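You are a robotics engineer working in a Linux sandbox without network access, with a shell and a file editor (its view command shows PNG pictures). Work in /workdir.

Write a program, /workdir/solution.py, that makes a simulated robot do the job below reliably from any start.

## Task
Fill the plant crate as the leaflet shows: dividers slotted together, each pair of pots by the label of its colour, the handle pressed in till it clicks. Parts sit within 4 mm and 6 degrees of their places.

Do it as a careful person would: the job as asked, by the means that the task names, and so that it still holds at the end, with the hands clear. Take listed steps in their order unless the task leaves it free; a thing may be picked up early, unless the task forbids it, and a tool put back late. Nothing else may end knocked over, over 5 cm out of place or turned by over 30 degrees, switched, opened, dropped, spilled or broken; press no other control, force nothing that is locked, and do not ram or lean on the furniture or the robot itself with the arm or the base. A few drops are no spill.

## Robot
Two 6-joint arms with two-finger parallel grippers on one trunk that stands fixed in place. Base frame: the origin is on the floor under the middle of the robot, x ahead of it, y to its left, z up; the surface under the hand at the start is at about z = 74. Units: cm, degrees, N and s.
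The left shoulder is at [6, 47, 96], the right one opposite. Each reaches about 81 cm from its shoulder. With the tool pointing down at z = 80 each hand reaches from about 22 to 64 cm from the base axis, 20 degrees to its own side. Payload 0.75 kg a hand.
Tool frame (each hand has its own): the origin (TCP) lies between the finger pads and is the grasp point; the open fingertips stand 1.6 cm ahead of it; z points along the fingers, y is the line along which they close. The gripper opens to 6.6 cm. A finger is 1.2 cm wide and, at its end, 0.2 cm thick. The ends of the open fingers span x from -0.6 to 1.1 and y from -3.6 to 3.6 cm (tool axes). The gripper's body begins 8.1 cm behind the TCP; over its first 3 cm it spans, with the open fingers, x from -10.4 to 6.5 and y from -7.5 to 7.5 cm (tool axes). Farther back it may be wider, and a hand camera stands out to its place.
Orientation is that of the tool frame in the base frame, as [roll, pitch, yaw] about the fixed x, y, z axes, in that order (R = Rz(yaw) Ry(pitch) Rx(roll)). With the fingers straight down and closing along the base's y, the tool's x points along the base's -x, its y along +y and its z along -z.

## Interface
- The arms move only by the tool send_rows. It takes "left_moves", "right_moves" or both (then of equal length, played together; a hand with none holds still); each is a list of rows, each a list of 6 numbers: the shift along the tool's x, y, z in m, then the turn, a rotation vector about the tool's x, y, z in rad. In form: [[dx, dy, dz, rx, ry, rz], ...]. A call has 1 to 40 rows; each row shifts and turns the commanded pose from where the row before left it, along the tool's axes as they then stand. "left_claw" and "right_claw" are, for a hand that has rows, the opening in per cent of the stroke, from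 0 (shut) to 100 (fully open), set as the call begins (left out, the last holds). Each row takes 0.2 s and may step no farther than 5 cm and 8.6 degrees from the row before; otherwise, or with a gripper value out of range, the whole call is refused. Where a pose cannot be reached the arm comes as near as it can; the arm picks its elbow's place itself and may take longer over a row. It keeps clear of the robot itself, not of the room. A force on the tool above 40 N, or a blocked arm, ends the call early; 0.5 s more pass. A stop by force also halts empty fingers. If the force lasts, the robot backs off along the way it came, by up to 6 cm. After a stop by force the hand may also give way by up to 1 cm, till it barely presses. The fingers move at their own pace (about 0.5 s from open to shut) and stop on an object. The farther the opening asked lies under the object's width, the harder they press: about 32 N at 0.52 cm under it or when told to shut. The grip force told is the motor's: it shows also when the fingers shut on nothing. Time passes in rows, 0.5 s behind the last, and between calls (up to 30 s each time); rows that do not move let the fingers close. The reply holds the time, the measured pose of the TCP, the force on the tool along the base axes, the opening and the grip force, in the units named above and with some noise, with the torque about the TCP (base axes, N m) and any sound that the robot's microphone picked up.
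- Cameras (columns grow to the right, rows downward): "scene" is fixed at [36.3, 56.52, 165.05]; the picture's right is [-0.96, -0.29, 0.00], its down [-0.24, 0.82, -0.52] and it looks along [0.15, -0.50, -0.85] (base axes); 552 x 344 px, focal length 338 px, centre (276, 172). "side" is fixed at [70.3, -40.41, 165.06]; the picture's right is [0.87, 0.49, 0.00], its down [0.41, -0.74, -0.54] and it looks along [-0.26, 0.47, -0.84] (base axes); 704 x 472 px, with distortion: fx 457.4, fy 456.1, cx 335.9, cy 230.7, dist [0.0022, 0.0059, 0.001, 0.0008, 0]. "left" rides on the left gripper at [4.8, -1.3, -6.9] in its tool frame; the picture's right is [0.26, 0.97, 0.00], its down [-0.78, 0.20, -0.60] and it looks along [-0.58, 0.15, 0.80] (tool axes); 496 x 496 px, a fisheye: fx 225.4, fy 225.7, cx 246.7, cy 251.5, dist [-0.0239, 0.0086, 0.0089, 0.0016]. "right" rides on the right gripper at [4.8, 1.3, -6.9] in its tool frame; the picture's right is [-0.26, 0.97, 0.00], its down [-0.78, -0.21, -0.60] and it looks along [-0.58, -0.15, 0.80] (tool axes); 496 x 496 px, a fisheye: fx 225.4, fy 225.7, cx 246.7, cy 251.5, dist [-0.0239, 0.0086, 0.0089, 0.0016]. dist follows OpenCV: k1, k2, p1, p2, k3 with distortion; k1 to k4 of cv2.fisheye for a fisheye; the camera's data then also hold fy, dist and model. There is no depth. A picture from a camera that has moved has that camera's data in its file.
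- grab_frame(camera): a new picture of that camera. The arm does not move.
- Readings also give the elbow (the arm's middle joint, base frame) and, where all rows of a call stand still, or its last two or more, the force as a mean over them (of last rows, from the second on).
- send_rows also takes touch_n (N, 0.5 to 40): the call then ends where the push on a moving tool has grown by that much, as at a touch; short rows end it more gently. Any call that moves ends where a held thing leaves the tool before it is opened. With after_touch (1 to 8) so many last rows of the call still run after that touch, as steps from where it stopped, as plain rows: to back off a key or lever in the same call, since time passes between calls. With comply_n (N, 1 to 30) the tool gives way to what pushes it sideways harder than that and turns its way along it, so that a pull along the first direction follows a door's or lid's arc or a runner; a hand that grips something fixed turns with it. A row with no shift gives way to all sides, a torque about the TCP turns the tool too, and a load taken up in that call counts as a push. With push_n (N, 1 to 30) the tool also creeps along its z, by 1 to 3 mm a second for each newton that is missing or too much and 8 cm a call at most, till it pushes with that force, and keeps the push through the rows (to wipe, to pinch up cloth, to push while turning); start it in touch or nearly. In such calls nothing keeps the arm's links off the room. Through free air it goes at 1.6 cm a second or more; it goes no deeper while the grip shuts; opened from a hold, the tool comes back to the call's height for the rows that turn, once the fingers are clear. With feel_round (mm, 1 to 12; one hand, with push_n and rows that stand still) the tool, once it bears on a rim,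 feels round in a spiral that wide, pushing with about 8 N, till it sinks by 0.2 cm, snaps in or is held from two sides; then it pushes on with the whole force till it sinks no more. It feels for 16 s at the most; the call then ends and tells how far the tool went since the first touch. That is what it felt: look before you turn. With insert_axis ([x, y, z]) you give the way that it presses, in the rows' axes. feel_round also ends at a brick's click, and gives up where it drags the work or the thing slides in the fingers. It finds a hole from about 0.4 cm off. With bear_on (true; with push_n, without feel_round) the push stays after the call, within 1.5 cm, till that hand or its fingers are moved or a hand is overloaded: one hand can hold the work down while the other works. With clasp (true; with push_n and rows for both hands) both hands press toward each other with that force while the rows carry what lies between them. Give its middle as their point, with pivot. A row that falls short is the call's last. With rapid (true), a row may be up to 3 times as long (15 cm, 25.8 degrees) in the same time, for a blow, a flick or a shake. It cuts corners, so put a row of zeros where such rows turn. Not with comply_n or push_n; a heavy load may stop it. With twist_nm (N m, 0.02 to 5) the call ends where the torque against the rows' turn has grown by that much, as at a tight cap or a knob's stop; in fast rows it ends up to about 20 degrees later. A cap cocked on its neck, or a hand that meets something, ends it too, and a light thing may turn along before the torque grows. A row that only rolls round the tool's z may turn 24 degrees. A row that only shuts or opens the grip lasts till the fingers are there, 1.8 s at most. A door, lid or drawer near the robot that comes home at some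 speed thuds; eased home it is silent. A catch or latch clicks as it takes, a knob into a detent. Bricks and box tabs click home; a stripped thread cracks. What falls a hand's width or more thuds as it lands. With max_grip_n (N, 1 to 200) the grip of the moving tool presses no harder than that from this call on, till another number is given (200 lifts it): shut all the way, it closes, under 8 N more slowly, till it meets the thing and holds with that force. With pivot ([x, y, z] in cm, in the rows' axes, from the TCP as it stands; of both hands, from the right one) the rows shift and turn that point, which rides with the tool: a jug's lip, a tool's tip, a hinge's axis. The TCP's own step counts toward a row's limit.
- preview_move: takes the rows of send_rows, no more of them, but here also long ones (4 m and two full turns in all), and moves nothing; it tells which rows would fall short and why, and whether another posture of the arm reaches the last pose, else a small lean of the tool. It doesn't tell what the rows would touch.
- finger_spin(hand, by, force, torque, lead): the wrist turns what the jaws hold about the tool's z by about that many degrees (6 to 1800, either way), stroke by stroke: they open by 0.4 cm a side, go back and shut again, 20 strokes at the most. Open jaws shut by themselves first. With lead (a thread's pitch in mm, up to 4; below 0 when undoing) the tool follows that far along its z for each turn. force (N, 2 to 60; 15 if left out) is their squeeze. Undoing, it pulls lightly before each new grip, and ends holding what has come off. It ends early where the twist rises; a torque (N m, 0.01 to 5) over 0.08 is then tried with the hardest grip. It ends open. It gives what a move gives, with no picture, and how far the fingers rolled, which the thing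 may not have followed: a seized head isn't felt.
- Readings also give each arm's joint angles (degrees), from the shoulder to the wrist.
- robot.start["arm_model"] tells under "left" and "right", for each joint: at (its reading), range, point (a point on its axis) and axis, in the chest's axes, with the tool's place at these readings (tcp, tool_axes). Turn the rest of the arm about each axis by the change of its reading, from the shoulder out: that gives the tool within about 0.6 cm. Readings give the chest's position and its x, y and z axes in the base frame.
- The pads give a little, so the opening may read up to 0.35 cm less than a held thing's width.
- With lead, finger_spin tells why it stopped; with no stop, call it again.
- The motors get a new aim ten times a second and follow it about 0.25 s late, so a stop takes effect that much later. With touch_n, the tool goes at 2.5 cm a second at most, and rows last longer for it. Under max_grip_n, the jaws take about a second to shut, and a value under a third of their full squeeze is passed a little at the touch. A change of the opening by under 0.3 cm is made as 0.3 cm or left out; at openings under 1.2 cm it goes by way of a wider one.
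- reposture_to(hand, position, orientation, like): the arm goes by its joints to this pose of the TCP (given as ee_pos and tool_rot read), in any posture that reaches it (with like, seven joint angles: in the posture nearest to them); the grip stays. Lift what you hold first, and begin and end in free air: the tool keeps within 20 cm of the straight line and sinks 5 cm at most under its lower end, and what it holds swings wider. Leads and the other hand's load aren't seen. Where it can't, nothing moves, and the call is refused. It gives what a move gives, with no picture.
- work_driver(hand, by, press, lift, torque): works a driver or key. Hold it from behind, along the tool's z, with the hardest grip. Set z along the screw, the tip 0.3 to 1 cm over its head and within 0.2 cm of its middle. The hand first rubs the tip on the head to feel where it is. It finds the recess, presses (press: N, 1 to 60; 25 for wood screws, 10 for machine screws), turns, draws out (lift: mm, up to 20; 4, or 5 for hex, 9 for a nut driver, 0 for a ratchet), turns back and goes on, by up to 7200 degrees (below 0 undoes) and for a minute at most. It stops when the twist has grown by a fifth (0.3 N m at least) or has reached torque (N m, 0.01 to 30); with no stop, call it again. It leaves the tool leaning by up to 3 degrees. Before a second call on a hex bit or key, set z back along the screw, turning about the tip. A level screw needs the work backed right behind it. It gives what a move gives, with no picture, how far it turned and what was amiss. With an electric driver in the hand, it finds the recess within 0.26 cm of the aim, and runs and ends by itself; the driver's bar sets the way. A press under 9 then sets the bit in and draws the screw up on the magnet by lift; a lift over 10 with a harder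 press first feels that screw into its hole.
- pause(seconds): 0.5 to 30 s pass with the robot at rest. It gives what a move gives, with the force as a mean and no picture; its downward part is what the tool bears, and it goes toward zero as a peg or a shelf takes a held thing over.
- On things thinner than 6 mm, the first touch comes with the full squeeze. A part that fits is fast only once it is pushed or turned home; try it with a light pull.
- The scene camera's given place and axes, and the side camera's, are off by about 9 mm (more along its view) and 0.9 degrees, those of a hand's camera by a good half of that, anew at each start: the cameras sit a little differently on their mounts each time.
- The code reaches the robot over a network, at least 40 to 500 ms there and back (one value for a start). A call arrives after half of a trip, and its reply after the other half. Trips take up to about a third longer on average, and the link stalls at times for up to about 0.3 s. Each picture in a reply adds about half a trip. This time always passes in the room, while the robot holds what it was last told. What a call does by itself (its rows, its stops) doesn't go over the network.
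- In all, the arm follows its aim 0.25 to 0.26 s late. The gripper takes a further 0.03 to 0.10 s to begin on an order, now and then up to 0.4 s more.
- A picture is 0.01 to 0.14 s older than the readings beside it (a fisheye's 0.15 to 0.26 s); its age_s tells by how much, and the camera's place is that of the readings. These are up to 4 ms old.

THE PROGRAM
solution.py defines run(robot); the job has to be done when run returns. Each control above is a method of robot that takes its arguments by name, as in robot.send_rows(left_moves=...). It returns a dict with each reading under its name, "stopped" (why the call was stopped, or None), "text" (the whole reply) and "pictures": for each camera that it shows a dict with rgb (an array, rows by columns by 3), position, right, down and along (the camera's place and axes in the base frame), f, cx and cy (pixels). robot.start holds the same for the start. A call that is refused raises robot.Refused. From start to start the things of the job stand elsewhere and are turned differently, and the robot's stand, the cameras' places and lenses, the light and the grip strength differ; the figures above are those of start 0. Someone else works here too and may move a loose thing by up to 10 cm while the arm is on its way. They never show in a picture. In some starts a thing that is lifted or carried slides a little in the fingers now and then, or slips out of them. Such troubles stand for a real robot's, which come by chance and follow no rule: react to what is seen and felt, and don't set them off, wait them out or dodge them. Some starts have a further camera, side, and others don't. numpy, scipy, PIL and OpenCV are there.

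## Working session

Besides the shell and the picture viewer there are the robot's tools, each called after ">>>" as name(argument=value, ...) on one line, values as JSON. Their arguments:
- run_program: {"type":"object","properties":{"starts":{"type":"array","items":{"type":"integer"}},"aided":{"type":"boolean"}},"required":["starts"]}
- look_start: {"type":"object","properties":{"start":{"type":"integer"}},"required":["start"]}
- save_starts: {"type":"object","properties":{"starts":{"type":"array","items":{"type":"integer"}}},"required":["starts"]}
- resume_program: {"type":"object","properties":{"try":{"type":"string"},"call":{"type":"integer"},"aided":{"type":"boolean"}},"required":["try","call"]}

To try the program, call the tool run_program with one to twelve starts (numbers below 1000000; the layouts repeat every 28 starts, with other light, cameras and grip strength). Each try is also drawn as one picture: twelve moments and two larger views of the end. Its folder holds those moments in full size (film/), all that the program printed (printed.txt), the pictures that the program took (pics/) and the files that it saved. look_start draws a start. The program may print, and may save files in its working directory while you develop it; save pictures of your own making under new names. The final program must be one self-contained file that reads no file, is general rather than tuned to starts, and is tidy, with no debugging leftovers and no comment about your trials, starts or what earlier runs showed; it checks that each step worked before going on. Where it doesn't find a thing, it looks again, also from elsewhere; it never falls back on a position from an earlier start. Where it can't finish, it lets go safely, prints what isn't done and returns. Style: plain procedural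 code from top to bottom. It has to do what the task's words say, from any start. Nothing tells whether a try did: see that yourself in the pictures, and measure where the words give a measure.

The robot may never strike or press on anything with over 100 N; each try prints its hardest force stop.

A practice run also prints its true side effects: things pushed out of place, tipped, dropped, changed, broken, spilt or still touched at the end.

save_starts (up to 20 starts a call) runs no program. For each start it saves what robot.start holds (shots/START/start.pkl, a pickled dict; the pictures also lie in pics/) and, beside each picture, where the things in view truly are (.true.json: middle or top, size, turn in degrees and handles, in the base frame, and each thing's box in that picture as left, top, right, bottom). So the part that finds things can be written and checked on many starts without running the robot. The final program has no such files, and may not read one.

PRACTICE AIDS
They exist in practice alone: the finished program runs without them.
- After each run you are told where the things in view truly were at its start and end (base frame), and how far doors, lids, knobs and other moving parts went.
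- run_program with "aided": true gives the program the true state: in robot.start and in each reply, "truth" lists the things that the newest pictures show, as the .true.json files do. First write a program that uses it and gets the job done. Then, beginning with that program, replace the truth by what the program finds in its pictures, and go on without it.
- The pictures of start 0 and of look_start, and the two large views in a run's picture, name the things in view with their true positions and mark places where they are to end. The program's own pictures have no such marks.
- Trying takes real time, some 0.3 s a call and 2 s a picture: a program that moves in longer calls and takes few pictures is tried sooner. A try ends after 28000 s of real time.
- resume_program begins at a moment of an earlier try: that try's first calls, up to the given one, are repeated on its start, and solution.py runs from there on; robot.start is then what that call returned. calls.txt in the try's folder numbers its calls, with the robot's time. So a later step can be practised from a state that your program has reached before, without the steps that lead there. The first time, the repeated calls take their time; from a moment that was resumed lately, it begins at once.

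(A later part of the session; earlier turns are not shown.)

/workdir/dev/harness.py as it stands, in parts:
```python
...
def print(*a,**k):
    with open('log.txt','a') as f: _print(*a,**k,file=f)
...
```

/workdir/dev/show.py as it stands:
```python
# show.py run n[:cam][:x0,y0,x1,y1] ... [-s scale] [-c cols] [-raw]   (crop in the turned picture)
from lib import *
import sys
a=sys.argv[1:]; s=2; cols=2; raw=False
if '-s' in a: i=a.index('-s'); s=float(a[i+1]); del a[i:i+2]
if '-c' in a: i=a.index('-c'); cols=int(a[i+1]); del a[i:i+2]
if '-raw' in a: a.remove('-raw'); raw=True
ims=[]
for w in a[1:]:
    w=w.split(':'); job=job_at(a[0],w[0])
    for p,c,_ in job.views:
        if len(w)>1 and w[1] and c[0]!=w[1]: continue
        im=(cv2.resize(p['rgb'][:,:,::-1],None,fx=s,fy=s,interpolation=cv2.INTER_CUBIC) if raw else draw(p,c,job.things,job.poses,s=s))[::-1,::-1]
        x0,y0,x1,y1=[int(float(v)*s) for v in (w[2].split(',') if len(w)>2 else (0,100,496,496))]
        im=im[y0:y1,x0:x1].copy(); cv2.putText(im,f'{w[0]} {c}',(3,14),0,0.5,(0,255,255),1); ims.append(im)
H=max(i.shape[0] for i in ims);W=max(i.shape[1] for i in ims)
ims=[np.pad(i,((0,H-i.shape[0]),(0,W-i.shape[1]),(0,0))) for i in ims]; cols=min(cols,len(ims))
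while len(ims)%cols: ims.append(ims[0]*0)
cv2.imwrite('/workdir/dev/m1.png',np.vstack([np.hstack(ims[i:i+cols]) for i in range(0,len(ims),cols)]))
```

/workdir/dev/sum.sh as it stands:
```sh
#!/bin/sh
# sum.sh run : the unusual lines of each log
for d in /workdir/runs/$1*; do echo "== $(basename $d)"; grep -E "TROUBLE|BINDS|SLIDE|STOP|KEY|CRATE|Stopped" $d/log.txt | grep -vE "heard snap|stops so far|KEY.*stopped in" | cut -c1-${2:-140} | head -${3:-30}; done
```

>>> run_program(starts=[4,12,1,2,5,7], aided=true)

```text
start 4: the program ran to its end; ended at 187 s after 108 calls; force stops 0; side effects: none; picture: runs/031_start4/film.png
truly, at the start (base frame, cm): short divider middle [49.5, 23.3, 76.8], turned -90.0 degrees; short divider middle [53.5, 23.3, 76.8], turned -90.0 degrees; long divider middle [57.5, 23.3, 76.8], turned -90.0 degrees; potted purple pup middle [66.6, -37.1, 78.3], turned 29.0 degrees; potted purple pup middle [52.2, -47.4, 78.3], turned 117.0 degrees; purple label middle [41.5, 15.8, 79.8], turned -90.0 degrees; potted green pup middle [45.2, -31.4, 78.3], turned 143.0 degrees; potted green pup middle [57.4, -39.9, 78.3], turned -84.0 degrees; green label middle [41.5, 30.8, 79.8], turned -90.0 degrees; potted yellow pup middle [43.0, -16.2, 78.3], turned -81.0 degrees; potted yellow pup middle [45.0, -44.7, 78.3], turned -83.0 degrees; yellow label middle [41.5, 23.3, 79.8], turned -90.0 degrees; crate handle middle [65.3, 23.3, 82.4], turned -90.0 degrees; blue potting board middle [52.5, -5.2, 76.1], turned -90.0 degrees; plant crate middle [57.0, -5.2, 77.1], turned -90.0 degrees
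truly, at the end (base frame, cm): short divider middle [43.8, -3.5, 77.1], turned 8.0 degrees; short divider middle [42.9, 3.1, 77.1], turned 8.0 degrees; long divider middle [43.3, -0.1, 77.1], turned -82.0 degrees; potted purple pup middle [66.6, -37.1, 78.3], turned 29.0 degrees; potted purple pup middle [52.2, -47.4, 78.3], turned 117.0 degrees; purple label middle [41.5, 15.8, 79.8], turned -90.0 degrees; potted green pup middle [45.2, -31.4, 78.3], turned 143.0 degrees; potted green pup middle [57.4, -39.9, 78.3], turned -84.0 degrees; green label middle [41.5, 30.8, 79.8], turned -90.0 degrees; potted yellow pup middle [43.7, -20.5, 78.3], turned -85.0 degrees; potted yellow pup middle [45.0, -44.7, 78.3], turned -83.0 degrees; yellow label middle [41.5, 23.3, 79.8], turned -90.0 degrees; crate handle middle [65.3, 23.3, 82.4], turned -90.0 degrees; plant crate middle [43.4, -0.2, 77.1], turned -82.0 degrees; blue potting board middle [52.5, -5.2, 76.1], turned -90.0 degrees
Stopped, as a pot lies where the hand can't stand it up. Not done: purple pot, purple pot, green pot, green pot, yellow pot, yellow pot, centring the pots, yellow label, green label, purple label, handle, pressing the handle home.

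start 12: the program ran to its end; ended at 590 s after 330 calls; force stops 0; side effects: none; picture: runs/031_start12/film.png
truly, at the start (base frame, cm): short divider middle [39.5, 38.3, 76.8], turned -90.0 degrees; short divider middle [43.5, 38.3, 76.8], turned -90.0 degrees; long divider middle [47.5, 38.3, 76.8], turned -90.0 degrees; potted purple pup middle [53.0, -25.5, 78.3], turned -4.0 degrees; potted purple pup middle [28.1, -8.6, 78.3], turned -30.0 degrees; purple label middle [31.5, 30.8, 79.8], turned -90.0 degrees; potted green pup middle [29.1, 19.5, 78.3], turned -25.0 degrees; potted green pup middle [53.0, -16.5, 78.3], turned 113.0 degrees; green label middle [31.5, 45.8, 79.8], turned -90.0 degrees; potted yellow pup middle [44.2, -10.7, 78.3], turned 43.0 degrees; potted yellow pup middle [29.5, -27.5, 78.3], turned -102.0 degrees; yellow label middle [31.5, 38.3, 79.8], turned -90.0 degrees; crate handle middle [55.3, 38.3, 82.4], turned -90.0 degrees; plant crate middle [47.0, 9.8, 77.1], turned -90.0 degrees; blue potting board middle [42.5, 9.8, 76.1], turned -90.0 degrees; crate leaflet middle [71.9, 20.6, 87.3], turned -87.0 degrees
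truly, at the end (base frame, cm): short divider middle [37.6, -0.7, 77.1], turned 1.0 degrees; short divider middle [37.5, 5.9, 77.1], turned 1.0 degrees; long divider middle [37.6, 2.6, 77.1], turned -89.0 degrees; potted purple pup middle [40.8, 9.5, 78.9], turned 30.0 degrees; potted purple pup middle [34.0, 9.3, 78.9], turned -27.0 degrees; purple label middle [44.4, 9.3, 80.1], turned -89.0 degrees; potted green pup middle [34.3, 2.5, 78.9], turned -33.0 degrees; potted green pup middle [40.8, 2.8, 78.9], turned 136.0 degrees; green label middle [44.5, 2.8, 80.1], turned -89.0 degrees; potted yellow pup middle [41.0, -3.7, 78.9], turned 50.0 degrees; potted yellow pup middle [34.4, -3.8, 78.9], turned -121.0 degrees; yellow label middle [44.7, -3.8, 80.1], turned -89.0 degrees; crate handle middle [37.6, 2.6, 83.6], turned -89.0 degrees; plant crate middle [37.6, 2.6, 77.1], turned -89.0 degrees; blue potting board middle [42.5, 9.8, 76.1], turned -90.0 degrees; crate leaflet middle [71.9, 20.6, 87.3], turned -87.0 degrees

start 1: the program ran to its end; ended at 481 s after 291 calls; force stops 0; side effects: none; picture: runs/031_start1/film.png
truly, at the start (base frame, cm): short divider middle [39.5, 23.3, 76.8], turned -90.0 degrees; short divider middle [43.5, 23.3, 76.8], turned -90.0 degrees; long divider middle [47.5, 23.3, 76.8], turned -90.0 degrees; potted purple pup middle [53.9, -30.8, 78.3], turned 114.0 degrees; potted purple pup middle [38.1, -38.3, 78.3], turned -124.0 degrees; purple label middle [31.5, 15.8, 79.8], turned -90.0 degrees; potted green pup middle [33.8, -31.6, 78.3], turned 90.0 degrees; potted green pup middle [46.1, -35.6, 78.3], turned -158.0 degrees; green label middle [31.5, 30.8, 79.8], turned -90.0 degrees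; potted yellow pup middle [27.8, -17.0, 78.3], turned -141.0 degrees; potted yellow pup middle [27.7, -26.1, 78.3], turned -11.0 degrees; yellow label middle [31.5, 23.3, 79.8], turned -90.0 degrees; crate handle middle [55.3, 23.3, 82.4], turned -90.0 degrees; blue potting board middle [42.5, -5.2, 76.1], turned -90.0 degrees; plant crate middle [47.0, -5.2, 77.1], turned -90.0 degrees
truly, at the end (base frame, cm): short divider middle [36.6, -1.6, 77.1], turned 0.0 degrees; short divider middle [36.6, 5.0, 77.1], turned 0.0 degrees; long divider middle [36.6, 1.6, 77.1], turned -90.0 degrees; potted purple pup middle [40.0, 8.1, 78.9], turned 154.0 degrees; potted purple pup middle [33.2, 8.4, 78.9], turned -75.0 degrees; purple label middle [43.5, 8.3, 80.1], turned -90.0 degrees; potted green pup middle [39.9, 1.6, 78.9], turned 118.0 degrees; potted green pup middle [33.4, 1.7, 78.9], turned -112.0 degrees; green label middle [43.6, 1.7, 80.1], turned -89.0 degrees; potted yellow pup middle [40.0, -4.9, 78.9], turned -143.0 degrees; potted yellow pup middle [33.5, -4.7, 78.9], turned 3.0 degrees; yellow label middle [43.6, -4.9, 80.1], turned -90.0 degrees; crate handle middle [36.6, 1.6, 83.6], turned -90.0 degrees; plant crate middle [36.6, 1.6, 77.1], turned -90.0 degrees; blue potting board middle [42.5, -5.2, 76.1], turned -90.0 degrees; crate leaflet middle [73.9, -9.9, 87.3], turned -93.0 degrees

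start 2: the program ran to its end; ended at 500 s after 293 calls; force stops 0; side effects: none; picture: runs/031_start2/film.png
truly, at the start (base frame, cm): short divider middle [44.5, 33.3, 76.8], turned -90.0 degrees; short divider middle [48.5, 33.3, 76.8], turned -90.0 degrees; long divider middle [52.5, 33.3, 76.8], turned -90.0 degrees; potted purple pup middle [60.8, -25.2, 78.3], turned -14.0 degrees; potted purple pup middle [36.8, -37.8, 78.3], turned 46.0 degrees; purple label middle [36.5, 25.8, 79.8], turned -90.0 degrees; potted green pup middle [37.4, -17.7, 78.3], turned 175.0 degrees; potted green pup middle [49.0, -22.1, 78.3], turned -179.0 degrees; green label middle [36.5, 40.8, 79.8], turned -90.0 degrees; potted yellow pup middle [57.9, -34.4, 78.3], turned -10.0 degrees; potted yellow pup middle [33.2, -9.2, 78.3], turned -173.0 degrees; yellow label middle [36.5, 33.3, 79.8], turned -90.0 degrees; crate handle middle [60.3, 33.3, 82.4], turned -90.0 degrees; blue potting board middle [47.5, 4.8, 76.1], turned -90.0 degrees; plant crate middle [52.0, 4.8, 77.1], turned -90.0 degrees
truly, at the end (base frame, cm): short divider middle [38.7, -0.5, 77.1], turned 4.0 degrees; short divider middle [38.2, 6.1, 77.1], turned 4.0 degrees; long divider middle [38.4, 2.8, 77.1], turned -86.0 degrees; potted purple pup middle [41.3, 9.7, 78.9], turned 23.0 degrees; potted purple pup middle [34.6, 9.3, 78.9], turned 91.0 degrees; purple label middle [44.9, 9.9, 80.1], turned -85.0 degrees; potted green pup middle [35.3, 2.6, 78.9], turned -168.0 degrees; potted green pup middle [41.8, 3.2, 78.9], turned -154.0 degrees; green label middle [45.3, 3.3, 80.1], turned -86.0 degrees; potted yellow pup middle [42.3, -3.5, 78.9], turned 26.0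 degrees; potted yellow pup middle [35.7, -4.0, 78.9], turned -171.0 degrees; yellow label middle [45.9, -3.3, 80.1], turned -86.0 degrees; crate handle middle [38.5, 2.7, 83.6], turned -86.0 degrees; plant crate middle [38.5, 2.7, 77.1], turned -86.0 degrees; blue potting board middle [47.5, 4.8, 76.1], turned -90.0 degrees

start 5: the program ran to its end; ended at 538 s after 316 calls; force stops 1, the hardest at 40 N; side effects: none; picture: runs/031_start5/film.png
truly, at the start (base frame, cm): short divider middle [49.5, 28.3, 76.8], turned -90.0 degrees; short divider middle [53.5, 28.3, 76.8], turned -90.0 degrees; long divider middle [57.5, 28.3, 76.8], turned -90.0 degrees; potted purple pup middle [54.6, -27.7, 78.3], turned 51.0 degrees; potted purple pup middle [37.1, -10.7, 78.3], turned -10.0 degrees; purple label middle [41.5, 20.8, 79.8], turned -90.0 degrees; potted green pup middle [40.0, -1.2, 78.3], turned -165.0 degrees; potted green pup middle [64.6, -37.3, 78.3], turned 116.0 degrees; green label middle [41.5, 35.8, 79.8], turned -90.0 degrees; potted yellow pup middle [36.8, -31.1, 78.3], turned -7.0 degrees; potted yellow pup middle [49.5, -37.1, 78.3], turned 103.0 degrees; yellow label middle [41.5, 28.3, 79.8], turned -90.0 degrees; crate handle middle [65.3, 28.3, 82.4], turned -90.0 degrees; blue potting board middle [52.5, -0.2, 76.1], turned -90.0 degrees; plant crate middle [57.0, -0.2, 77.1], turned -90.0 degrees
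truly, at the end (base frame, cm): short divider middle [43.9, -1.0, 77.1], turned 10.0 degrees; short divider middle [42.8, 5.5, 77.1], turned 10.0 degrees; long divider middle [43.4, 2.2, 77.1], turned -80.0 degrees; potted purple pup middle [45.6, 9.5, 78.9], turned 84.0 degrees; potted purple pup middle [39.2, 8.2, 78.9], turned 0.0 degrees; purple label middle [49.1, 9.9, 80.1], turned -80.0 degrees; potted green pup middle [46.8, 2.9, 78.9], turned -167.0 degrees; potted green pup middle [40.1, 1.6, 78.9], turned 161.0 degrees; green label middle [50.3, 3.4, 80.1], turned -80.0 degrees; potted yellow pup middle [47.8, -3.6, 78.9], turned 12.0 degrees; potted yellow pup middle [41.3, -4.8, 78.9], turned 140.0 degrees; yellow label middle [51.2, -3.1, 80.1], turned -80.0 degrees; crate handle middle [43.4, 2.3, 83.6], turned -80.0 degrees; plant crate middle [43.4, 2.3, 77.1], turned -80.0 degrees; blue potting board middle [52.5, -0.2, 76.1], turned -90.0 degrees

start 7: the program crashed; ended at 40 s after 22 calls; force stops 1, the hardest at 40 N; side effects: none; picture: runs/031_start7/film.png
truly, at the start (base frame, cm): short divider middle [39.5, 33.3, 76.8], turned -90.0 degrees; short divider middle [43.5, 33.3, 76.8], turned -90.0 degrees; long divider middle [47.5, 33.3, 76.8], turned -90.0 degrees; potted purple pup middle [51.7, -32.7, 78.3], turned -151.0 degrees; potted purple pup middle [38.2, -27.4, 78.3], turned -177.0 degrees; purple label middle [31.5, 25.8, 79.8], turned -90.0 degrees; potted green pup middle [33.1, 15.1, 78.3], turned -13.0 degrees; potted green pup middle [52.5, -21.7, 78.3], turned -96.0 degrees; green label middle [31.5, 40.8, 79.8], turned -90.0 degrees; potted yellow pup middle [29.7, -23.8, 78.3],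 turned -144.0 degrees; potted yellow pup middle [42.0, -16.7, 78.3], turned 25.0 degrees; yellow label middle [31.5, 33.3, 79.8], turned -90.0 degrees; crate handle middle [55.3, 33.3, 82.4], turned -90.0 degrees; blue potting board middle [42.5, 4.8, 76.1], turned -90.0 degrees; plant crate middle [47.0, 4.8, 77.1], turned -90.0 degrees
truly, at the end (base frame, cm): short divider middle [39.8, 33.4, 76.8], turned -90.0 degrees; short divider middle [43.8, 33.4, 76.8], turned -90.0 degrees; long divider middle [47.8, 33.3, 76.8], turned -90.0 degrees; potted purple pup middle [51.7, -32.7, 78.3], turned -151.0 degrees; potted purple pup middle [38.3, -27.3, 78.3], turned -177.0 degrees; purple label middle [31.8, 25.9, 79.8], turned -90.0 degrees; potted green pup middle [54.1, 32.9, 77.4], turned -55.0 degrees; potted green pup middle [52.6, -21.7, 78.3], turned -96.0 degrees; green label middle [31.9, 40.9, 79.8], turned -90.0 degrees; potted yellow pup middle [29.8, -23.7, 78.3], turned -144.0 degrees; potted yellow pup middle [42.1, -16.6, 78.3], turned 25.0 degrees; yellow label middle [31.8, 33.4, 79.8], turned -90.0 degrees; crate handle middle [56.3, 33.3, 82.3], turned -90.0 degrees; blue potting board middle [42.7, 4.9, 76.1], turned -90.0 degrees; plant crate middle [47.2, 4.9, 77.1], turned -90.0 degrees; crate leaflet middle [76.9, 12.8, 87.3], turned -103.0 degrees
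Traceback (most recent call last):
  File "solution.py", line 1720, in run
    do_steps(job, 0)
    ~~~~~~~~^^^^^^^^
  File "solution.py", line 1737, in do_steps
    persist(job, *step)
    ~~~~~~~^^^^^^^^^^^^
  File "solution.py", line 1701, in persist
    recover(job)
    ~~~~~~~^^^^^
  File "solution.py", line 1694, in recover
    gather_pots(job)
    ~~~~~~~~~~~^^^^^
  File "solution.py", line 1094, in gather_pots
    make_way(job, hand)
    ~~~~~~~~^^^^^^^^^^^
  File "solution.py", line 1138, in make_way
    travel(job, other, [T], gap=STROKE)
    ~~~~~~^^^^^^^^^^^^^^^^^^^^^^^^^^^^^
  File "solution.py", line 1125, in travel
    way = [aloft(job, hand, T, height) for T in (true_pose(hand), stops[0])]
           ~~~~~^^^^^^^^^^^^^^^^^^^^^^
  File "solution.py", line 1118, in aloft
    points = carry(hand.grip, job.things[hand.holds]["corners"]) if hand.holds else [(0, 0, TIP)]
                              ~~~~~~~~~~^^^^^^^^^^^^
KeyError: 'pot 3'
```

```bash
cd /workdir; sed -i 's/TROUBLE|SLIDE/TROUBLE|BINDS|SLIDE/; s/|held\\?|^pots//' dev/sum.sh; dev/sum.sh 031 160 25
```

```text
== 031_start1
== 031_start12
TROUBLE 185 the pot 6 is not where it was
TROUBLE 198 a pot stands off the middle of its cell
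== 031_start2
== 031_start4
   SLIDE second short divider [-0.01 -0.91 -0.97] [-0.15 -4.69 -0.16]
TROUBLE 106 a pot lies where the hand can't stand it up
TROUBLE 106 a pot lies where the hand can't stand it up
TROUBLE 106 a pot lies where the hand can't stand it up
TROUBLE 106 a pot lies where the hand can't stand it up
TROUBLE 106 a pot lies where the hand can't stand it up
Stopped, as a pot lies where the hand can't stand it up. Not done: purple pot, purple pot, green pot, green pot, yellow pot, yellow pot, centring the pots, yell
== 031_start5
   CRATE? 34 86 [ 0.5   0.05  0.   -0.   -0.   -1.54]
   SLIDE label 2 [-0.25  0.81  2.84] [-0.21  0.14  0.1 ]
   SLIDE label 3 [-0.13  0.21  3.13] [-0.13 -0.05  0.  ]
  STOP 310 stopped in row 4 (left hand): the force on the tool passed its limit at 40 N (the readings are from after the stop); the commanded pose is now the me
== 031_start7
  STOP 20 stopped in row 12 (left hand): the force on the tool passed its limit at 40 N (the readings are from after the stop); the commanded pose is now the me
TROUBLE 20 the left hand has met something on its way
TROUBLE 22 the pot 3 is not where it was
```

```bash
cd /workdir; cat runs/031_start7/log.txt | cut -c1-200; head -50 runs/031_start4/log.txt | cut -c1-150; grep -B12 -A6 "STOP 310" runs/031_start5/log.txt | cut -c1-160; cd dev; python3 show.py 031_7 18 -s 2
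```

```text
left cal 0.93
right cal 0.96
locate left 0 0.9
crate 0.85
locate right 0 0.78
  look 10 l:board 252/293 l:crate 196/227 l:long 289/307 l:handl 109/148 l:first 188/218 l:secon 197/219 l:label 66/67 l:label 79/116 r:board 84/121 r:crate 191/302 r:long 146/175 r:first 110/136 r:se
label votes [[21.0, 0.0, 0.0], [0.0, 0.0, 5.0], [0.0, 0.0, 0.0]]
STEP 0 finding the kit checkpoint 10
  pot? [ -5. -32.] 0.58 0.84 [ -4.18 -32.3    2.2 ] 1.0
  pot? [ 11. -40.] 0.57 0.7 [  9.31 -37.6    2.19] 1.0
  pot? [-9. 11.] 0.54 0.87 [-9.39 10.31  2.2 ] 1.0
  pot? [  8. -25.] 0.5 0.79 [ 10.07 -26.59   2.19] 1.0
  pot? [ -1. -22.] 0.42 0.87 [ -0.43 -21.58   2.2 ] 1.0
  pot? [26. -4.] 0.32 0.34 [29.22 -6.33  0.87] 0.18
pot 1 [ -4.18 -32.3   -0.  ] 1.0 [58.  0.  0.]
pot 2 [  9.31 -37.6   -0.01] 1.0 [57.  0.  0.]
pot 3 [-9.39 10.31  0.  ] 1.0 [  0. 179.   0.]
pot 4 [ 10.07 -26.59  -0.01] 1.0 [ 0. 82.  0.]
pot 5 [ -0.43 -21.58   0.  ] 1.0 [ 0.  6. 53.]
  look 13 r:board 77/81 r:crate 158/235
  pot? [-13. -29.] 0.52 0.98 [-12.95 -28.56   2.23] 1.0
pot 6 [-12.95 -28.56   0.03] 1.0 [ 0.  4. 50.]
STEP 1 finding the pots checkpoint 13
  look 16 l:board 63/96 l:crate 223/284 l:pot 77/80
   grasp miss [ 0.37 -0.84 -1.05  0.01  0.24 -0.04]
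   gap 4.45
  look 19 l:board 34/50 l:crate 151/207 l:pot 57/73
  STOP 20 stopped in row 12 (left hand): the force on the tool passed its limit at 40 N (the readings are from after the stop); the commanded pose is now the measured one
  KEY 20 stops so far 1, the hardest at 40 N
  KEY 20 stopped in row 12 (left hand) the force on the tool passed its limit at 40 N (the readings are from after the stop); the commanded pose is now the measured one
TROUBLE 20 the left hand has met something on its way
checkpoint 20
  KEY 21 stops so far 1, the hardest at 40 N
   held? (1,) 0.05
   held? (3, 1) 0.01
   held? (8, 2.5) 0.04
  look 22 l:board 6/85 l:crate 109/277 l:pot 0/78
TROUBLE 22 the pot 3 is not where it was
checkpoint 22
  pot? [ 7. 26.] 0.58 0.36 [ 7.47 27.04  2.02] 0.18
  pot? [26. -6.] 0.29 0.28 [30.19 -8.3   0.76] 0.18
  pot? [26. -8.] 0.18 0.37 [23.04 -6.53  1.  ] 1.0
  pot? [ 7. 24.] 0.16 0.31 [ 3.63 23.37  2.01] 0.18
left cal 0.96
right cal 0.95
locate left 0 0.88
crate 0.91
locate right 0 0.86
  look 10 l:board 211/259 l:crate 239/248 l:long 287/309 l:handl 85/125 l:first 194/218 l:secon 195/219 l:label 72/73 l:label 125/133 l:label 86/109 r
label votes [[21.0, 0.0, 0.0], [0.0, 0.0, 13.0], [0.0, 20.0, 0.0]]
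STEP 0 finding the kit checkpoint 10
  pot? [ -7. -27.] 0.72 0.93 [ -7.26 -26.22   2.19] 1.0
  pot? [  6. -36.] 0.66 0.8 [  5.   -34.78   2.19] 1.0
  pot? [ -2. -40.] 0.65 0.64 [ -0.22 -42.26   2.19] 1.0
  pot? [ -9. -11.] 0.62 0.9 [ -9.5  -11.04   2.2 ] 1.0
  pot? [ 10. -30.] 0.29 0.47 [ 13.53 -29.08   2.03] 0.18
  pot? [ -7. -38.] 0.18 0.88 [ -7.37 -39.61   2.18] 1.0
pot 1 [ -7.26 -26.22  -0.01] 1.0 [ 0. 91.  0.]
pot 2 [  5.   -34.78  -0.01] 1.0 [ 0. 84.  0.]
pot 3 [ -0.22 -42.26  -0.01] 1.0 [80.  0.  0.]
pot 4 [ -9.5  -11.04   0.  ] 1.0 [ 0.  0. 92.]
pot 5 [ 11.85 -27.71   1.63] 0.18 [6. 0. 0.]
pot 6 [ -7.37 -39.61  -0.02] 1.0 [0. 0. 0.]
STEP 1 finding the pots checkpoint 10
  look 13 r:board 68/72 r:crate 257/316 r:pot 73/81
   grasp miss [-0.39  0.09 -0.    0.05  0.09  0.03]
   gap 4.42
  look 16 r:board 29/31 r:crate 95/158 r:pot 53/67
  look 18 r:board 23/23 r:crate 123/176 r:pot 50/67
  look 22 r:board 46/48 r:crate 187/237 r:pot 74/81
  look 26 l:board 13/14 l:crate 216/221 r:board 98/126 r:crate 184/238
   gap 1.07
  look 33 l:board 42/43 l:crate 252/264 r:board 176/212 r:crate 203/234
crate at [ 0.32  0.13  0.    0.   -0.    0.33] 1.166995368736335 1.1770418212918632
STEP 2 bringing the crate within reach checkpoint 33
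  look 35 l:board 90/125 l:crate 75/117 l:first 176/205
   grasp miss [ 0.26 -0.46 -0.62 -0.02  0.09 -0.19]
   gap 0.3
  look 38 l:board 16/33 l:first 42/55
  look 43 l:board 99/131 l:crate 185/192 l:first 53/64 r:board 136/152 r:crate 150/177 r:first 124/151
checkpoint 43
  look 45 l:board 12/13 l:crate 95/111 l:first 57/64
   hover [-3.15  0.3   6.79 -2.85  0.31  8.67]
  look 48 l:board 41/42 l:crate 54/72 l:first 44/48 r:board 85/92 r:crate 165/183 r:first 112/147
   entered [  0.64   0.98 -11.7    0.71   0.99 -13.27]
  look 51 l:board 6/7 l:crate 20/37 l:first 25/29 r:board 81/87 r:crate 158/177 r:first 109/137
   lowered [ 0.57  1.37  0.55  0.25  1.37 -0.08]
  look 55 l:board 112/114 l:crate 196/201 l:first 123/174 r:board 181/212 r:crate 202/222 r:first 129/169
first short divider seated [-1.5   0.42  0.1   1.68 -0.28 -0.42]
STEP 3 first short divider checkpoint 55
  look 57 l:board 82/129 l:crate 88/94 l:secon 181/199
   grasp miss [ 1.49 -1.22  1.27  0.11  0.02 -0.32]
   gap 0.3
checkpoint 286
  look 291 l:board 123/163 l:crate 163/179 l:handl 90/114 r:board 173/222 r:crate 128/140 r:handl 139/153
   hover [-0.68  0.88  4.57 -0.15  0.88  3.71]
  look 294 l:board 113/148 l:crate 169/184 l:handl 74/99 r:board 176/224 r:crate 127/138 r:handl 122/137
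   entered [ -0.29   0.93 -13.46   0.45   0.93 -14.83]
  look 297 l:board 104/143 l:crate 167/183 l:handl 74/97 r:board 176/233 r:crate 126/137 r:handl 114/131
  look 301 l:board 162/203 l:crate 276/294 l:handl 174/230 r:board 175/234 r:crate 125/136 r:handl 157/165
handle seated [ 0.32  0.    1.2  -0.02 -0.16  0.07]
STEP 16 handle checkpoint 301
  look 304 l:board 64/69 l:crate 256/270 l:handl 64/96 r:board 175/234 r:crate 125/136 r:handl 134/165
   press 12 [-1.7   1.3  -1.2   0.18  0.13 -0.11] [5.3, -6.4, 11.5] 1.2
   press 18 [-2.3   2.1  -2.    0.36  0.26 -0.23] [-12.0, 13.1, 10.0] 1.23
  STOP 310 stopped in row 4 (left hand): the force on the tool passed its limit at 40 N (the readings are from after the stop); the commanded pose is now the me
  KEY 310 heard snap
  KEY 310 stops so far 1, the hardest at 40 N
  KEY 310 stopped in row 4 (left hand) the force on the tool passed its limit at 40 N (the readings are from after the stop); the commanded pose is now the meas
   press 24 [-1.2   1.3  -2.6  -0.08 -0.11 -0.19] [11.1, -12.3, 7.2] 1.27
  KEY 311 stops so far 1, the hardest at 40 N
  KEY 312 stops so far 1, the hardest at 40 NTraceback (most recent call last):
  File "/workdir/dev/show.py", line 10, in <module>
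    w=w.split(':'); job=job_at(a[0],w[0])
                        ~~~~~~^^^^^^^^^^^
  File "/workdir/dev/lib.py", line 26, in job_at
    def job_at(run,n): return thaw(SimpleNamespace(start=None,Refused=None),f'{rundir(run)}/look_{int(n):03d}.pkl')
                              ~~~~^^^^^^^^^^^^^^^^^^^^^^^^^^^^^^^^^^^^^^^^^^^^^^^^^^^^^^^^^^^^^^^^^^^^^^^^^^^^^^^^^
  File "harness", line 43, in thaw
FileNotFoundError: [Errno 2] No such file or directory: '/workdir/runs/031_start7/look_018.pkl'
```

View /workdir/runs/031_start7/film.png

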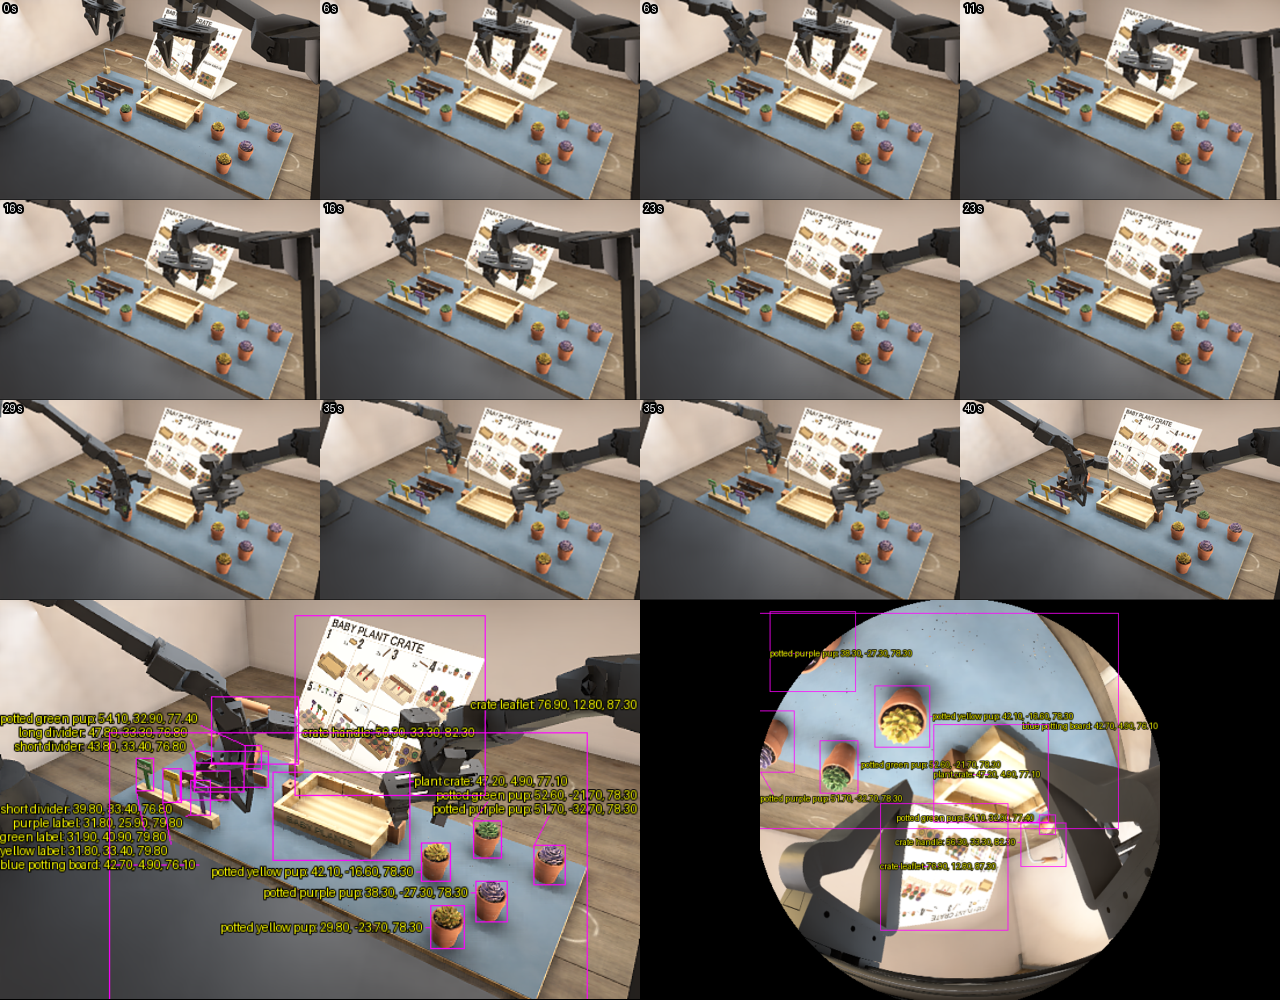

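```bash
cd /workdir/dev; grep -h -B3 "heard snap" ../runs/02[4-9]*/log.txt ../runs/03*/log.txt | grep -E "press|snap" | cut -c1-90 | tail -30; grep -h "pot?" ../runs/02[7-9]*/log.txt ../runs/03*/log.txt | awk '{print}' | python3 -c "
import sys,re
import numpy as np
up=[];ly=[]
for l in sys.stdin:
    m=re.findall(r'-?\d+\.?\d*',l); v=list(map(float,m)); (up if v[-1]>.9 else ly).append(v[3])
print(sorted(up)); print(sorted(ly))"; grep -h "^pot [0-9] \[" ../runs/02[7-9]*/log.txt ../runs/03*/log.txt | sed 's/.*\] [0-9.]* \[/[/' | python3 -c "
import sys,re
print(sorted([sorted(map(float,re.findall(r'\d+\.?\d*',l)))[::-1][:2] for l in sys.stdin]))"; grep -h "label votes" ../runs/02[7-9]*/log.txt ../runs/03*/log.txt
```

```text
   press -5 [  7.7  -6.7 -25.5   5.8  -6.5 -17.9] [0.6, -1.5, 17.9] 
  KEY 82 heard snap
   press 12 [-1.    1.7  -3.3   0.68  0.58 -0.09] [-8.6, 12.9, 5.9] 1.09
  KEY 258 heard snap
  KEY 304 heard snap
   press 12 [-1.2   1.2  -1.2  -0.01  0.1   0.09] [10.4, -15.0, 17.2] 1.12
  KEY 365 heard snap
   press 12 [-0.5   0.5  -0.3   0.1   0.1  -0.01] [9.5, -12.6, 16.1] 1.19
  KEY 298 heard snap
  KEY 455 heard snap
   press 12 [-0.9   1.   -0.8   0.1  -0.1  -0.09] [7.4, -11.6, 15.6] 1.2
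  KEY 285 heard snap
  KEY 324 heard snap
   press 12 [-0.2   0.2  -0.5  -0.1   0.1  -0.11] [9.5, -14.8, 16.2] 1.1
  KEY 287 heard snap
   press 12 [-1.7   1.3  -1.2   0.18  0.13 -0.11] [5.3, -6.4, 11.5] 1.2
   press 18 [-2.3   2.1  -2.    0.36  0.26 -0.23] [-12.0, 13.1, 10.0] 1.23
  KEY 310 heard snap
[0.37, 0.56, 0.64, 0.67, 0.69, 0.69, 0.7, 0.71, 0.71, 0.72, 0.72, 0.73, 0.73, 0.74, 0.74, 0.74, 0.76, 0.76, 0.76, 0.76, 0.77, 0.77, 0.77, 0.77, 0.77, 0.78, 0.79, 0.79, 0.79, 0.79, 0.79, 0.8, 0.8, 0.8, 0.81, 0.81, 0.82, 0.82, 0.82, 0.82, 0.82, 0.83, 0.83, 0.83, 0.83, 0.83, 0.83, 0.84, 0.84, 0.84, 0.84, 0.84, 0.84, 0.84, 0.85, 0.85, 0.85, 0.86, 0.87, 0.87, 0.87, 0.87, 0.87, 0.87, 0.87, 0.87, 0.88, 0.88, 0.89, 0.89, 0.89, 0.9, 0.9, 0.9, 0.9, 0.91, 0.92, 0.92, 0.92, 0.93, 0.93, 0.93, 0.93, 0.93, 0.95, 0.96, 0.97, 0.98, 0.98, 0.98, 1.0, 1.0]
[0.2, 0.2, 0.22, 0.22, 0.25, 0.26, 0.28, 0.3, 0.31, 0.34, 0.34, 0.34, 0.35, 0.36, 0.37, 0.41, 0.42, 0.43, 0.43, 0.46, 0.47, 0.5, 0.72, 0.77]
[[0.0, 0.0], [0.0, 0.0], [2.0, 0.0], [6.0, 0.0], [11.0, 0.0], [14.0, 0.0], [17.0, 0.0], [19.0, 0.0], [27.0, 0.0], [50.0, 0.0], [50.0, 4.0], [53.0, 0.0], [53.0, 6.0], [57.0, 0.0], [58.0, 0.0], [63.0, 0.0], [64.0, 0.0], [66.0, 0.0], [67.0, 0.0], [71.0, 0.0], [72.0, 0.0], [73.0, 0.0], [76.0, 0.0], [77.0, 0.0], [77.0, 0.0], [78.0, 0.0], [80.0, 0.0], [81.0, 0.0], [81.0, 0.0], [81.0, 0.0], [82.0, 0.0], [82.0, 0.0], [82.0, 0.0], [83.0, 0.0], [83.0, 0.0], [83.0, 0.0], [84.0, 0.0], [84.0, 0.0], [84.0, 0.0], [84.0, 0.0], [84.0, 0.0], [84.0, 0.0], [84.0, 0.0], [85.0, 0.0], [86.0, 0.0], [86.0, 0.0], [86.0, 0.0], [87.0, 0.0], [87.0, 0.0], [87.0, 0.0], [87.0, 0.0], [87.0, 0.0], [87.0, 0.0], [88.0, 0.0], [88.0, 0.0], [89.0, 0.0], [90.0, 0.0], [90.0, 0.0], [90.0, 0.0], [90.0, 0.0], [90.0, 0.0], [90.0, 0.0], [91.0, 0.0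], [91.0, 0.0], [91.0, 0.0], [91.0, 0.0], [92.0, 0.0], [92.0, 0.0], [92.0, 0.0], [92.0, 0.0], [93.0, 0.0], [93.0, 0.0], [93.0, 0.0], [93.0, 0.0], [94.0, 0.0], [94.0, 0.0], [94.0, 0.0], [95.0, 0.0], [96.0, 0.0], [96.0, 0.0], [100.0, 0.0], [114.0, 0.0], [117.0, 0.0], [118.0, 5.0], [122.0, 6.0], [129.0, 0.0], [130.0, 0.0], [132.0, 0.0], [132.0, 0.0], [132.0, 0.0], [137.0, 0.0], [147.0, 0.0], [155.0, 0.0], [156.0, 0.0], [157.0, 0.0], [179.0, 0.0]]
label votes [[21.0, 0.0, 0.0], [0.0, 0.0, 18.0], [0.0, 18.0, 0.0]]
label votes [[21.0, 0.0, 0.0], [0.0, 0.0, 21.0], [0.0, 17.0, 0.0]]
label votes [[21.0, 0.0, 0.0], [0.0, 0.0, 15.0], [0.0, 21.0, 0.0]]
label votes [[21.0, 0.0, 0.0], [0.0, 0.0, 18.0], [0.0, 18.0, 0.0]]
label votes [[21.0, 0.0, 0.0], [0.0, 0.0, 14.0], [0.0, 21.0, 0.0]]
label votes [[21.0, 0.0, 0.0], [0.0, 0.0, 15.0], [0.0, 21.0, 0.0]]
label votes [[21.0, 0.0, 0.0], [0.0, 0.0, 21.0], [0.0, 17.0, 0.0]]
label votes [[22.0, 0.0, 0.0], [0.0, 0.0, 3.0], [0.0, 18.0, 0.0]]
label votes [[21.0, 0.0, 0.0], [0.0, 1.0, 11.0], [0.0, 20.0, 0.0]]
label votes [[21.0, 0.0, 0.0], [0.0, 0.0, 14.0], [0.0, 21.0, 0.0]]
label votes [[21.0, 0.0, 0.0], [0.0, 0.0, 14.0], [0.0, 21.0, 0.0]]
label votes [[21.0, 0.0, 0.0], [0.0, 0.0, 18.0], [0.0, 19.0, 0.0]]
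label votes [[21.0, 0.0, 0.0], [0.0, 0.0, 13.0], [0.0, 20.0, 0.0]]
label votes [[20.0, 0.0, 0.0], [0.0, 0.0, 16.0], [0.0, 15.0, 0.0]]
label votes [[21.0, 0.0, 0.0], [0.0, 0.0, 5.0], [0.0, 0.0, 0.0]]
```

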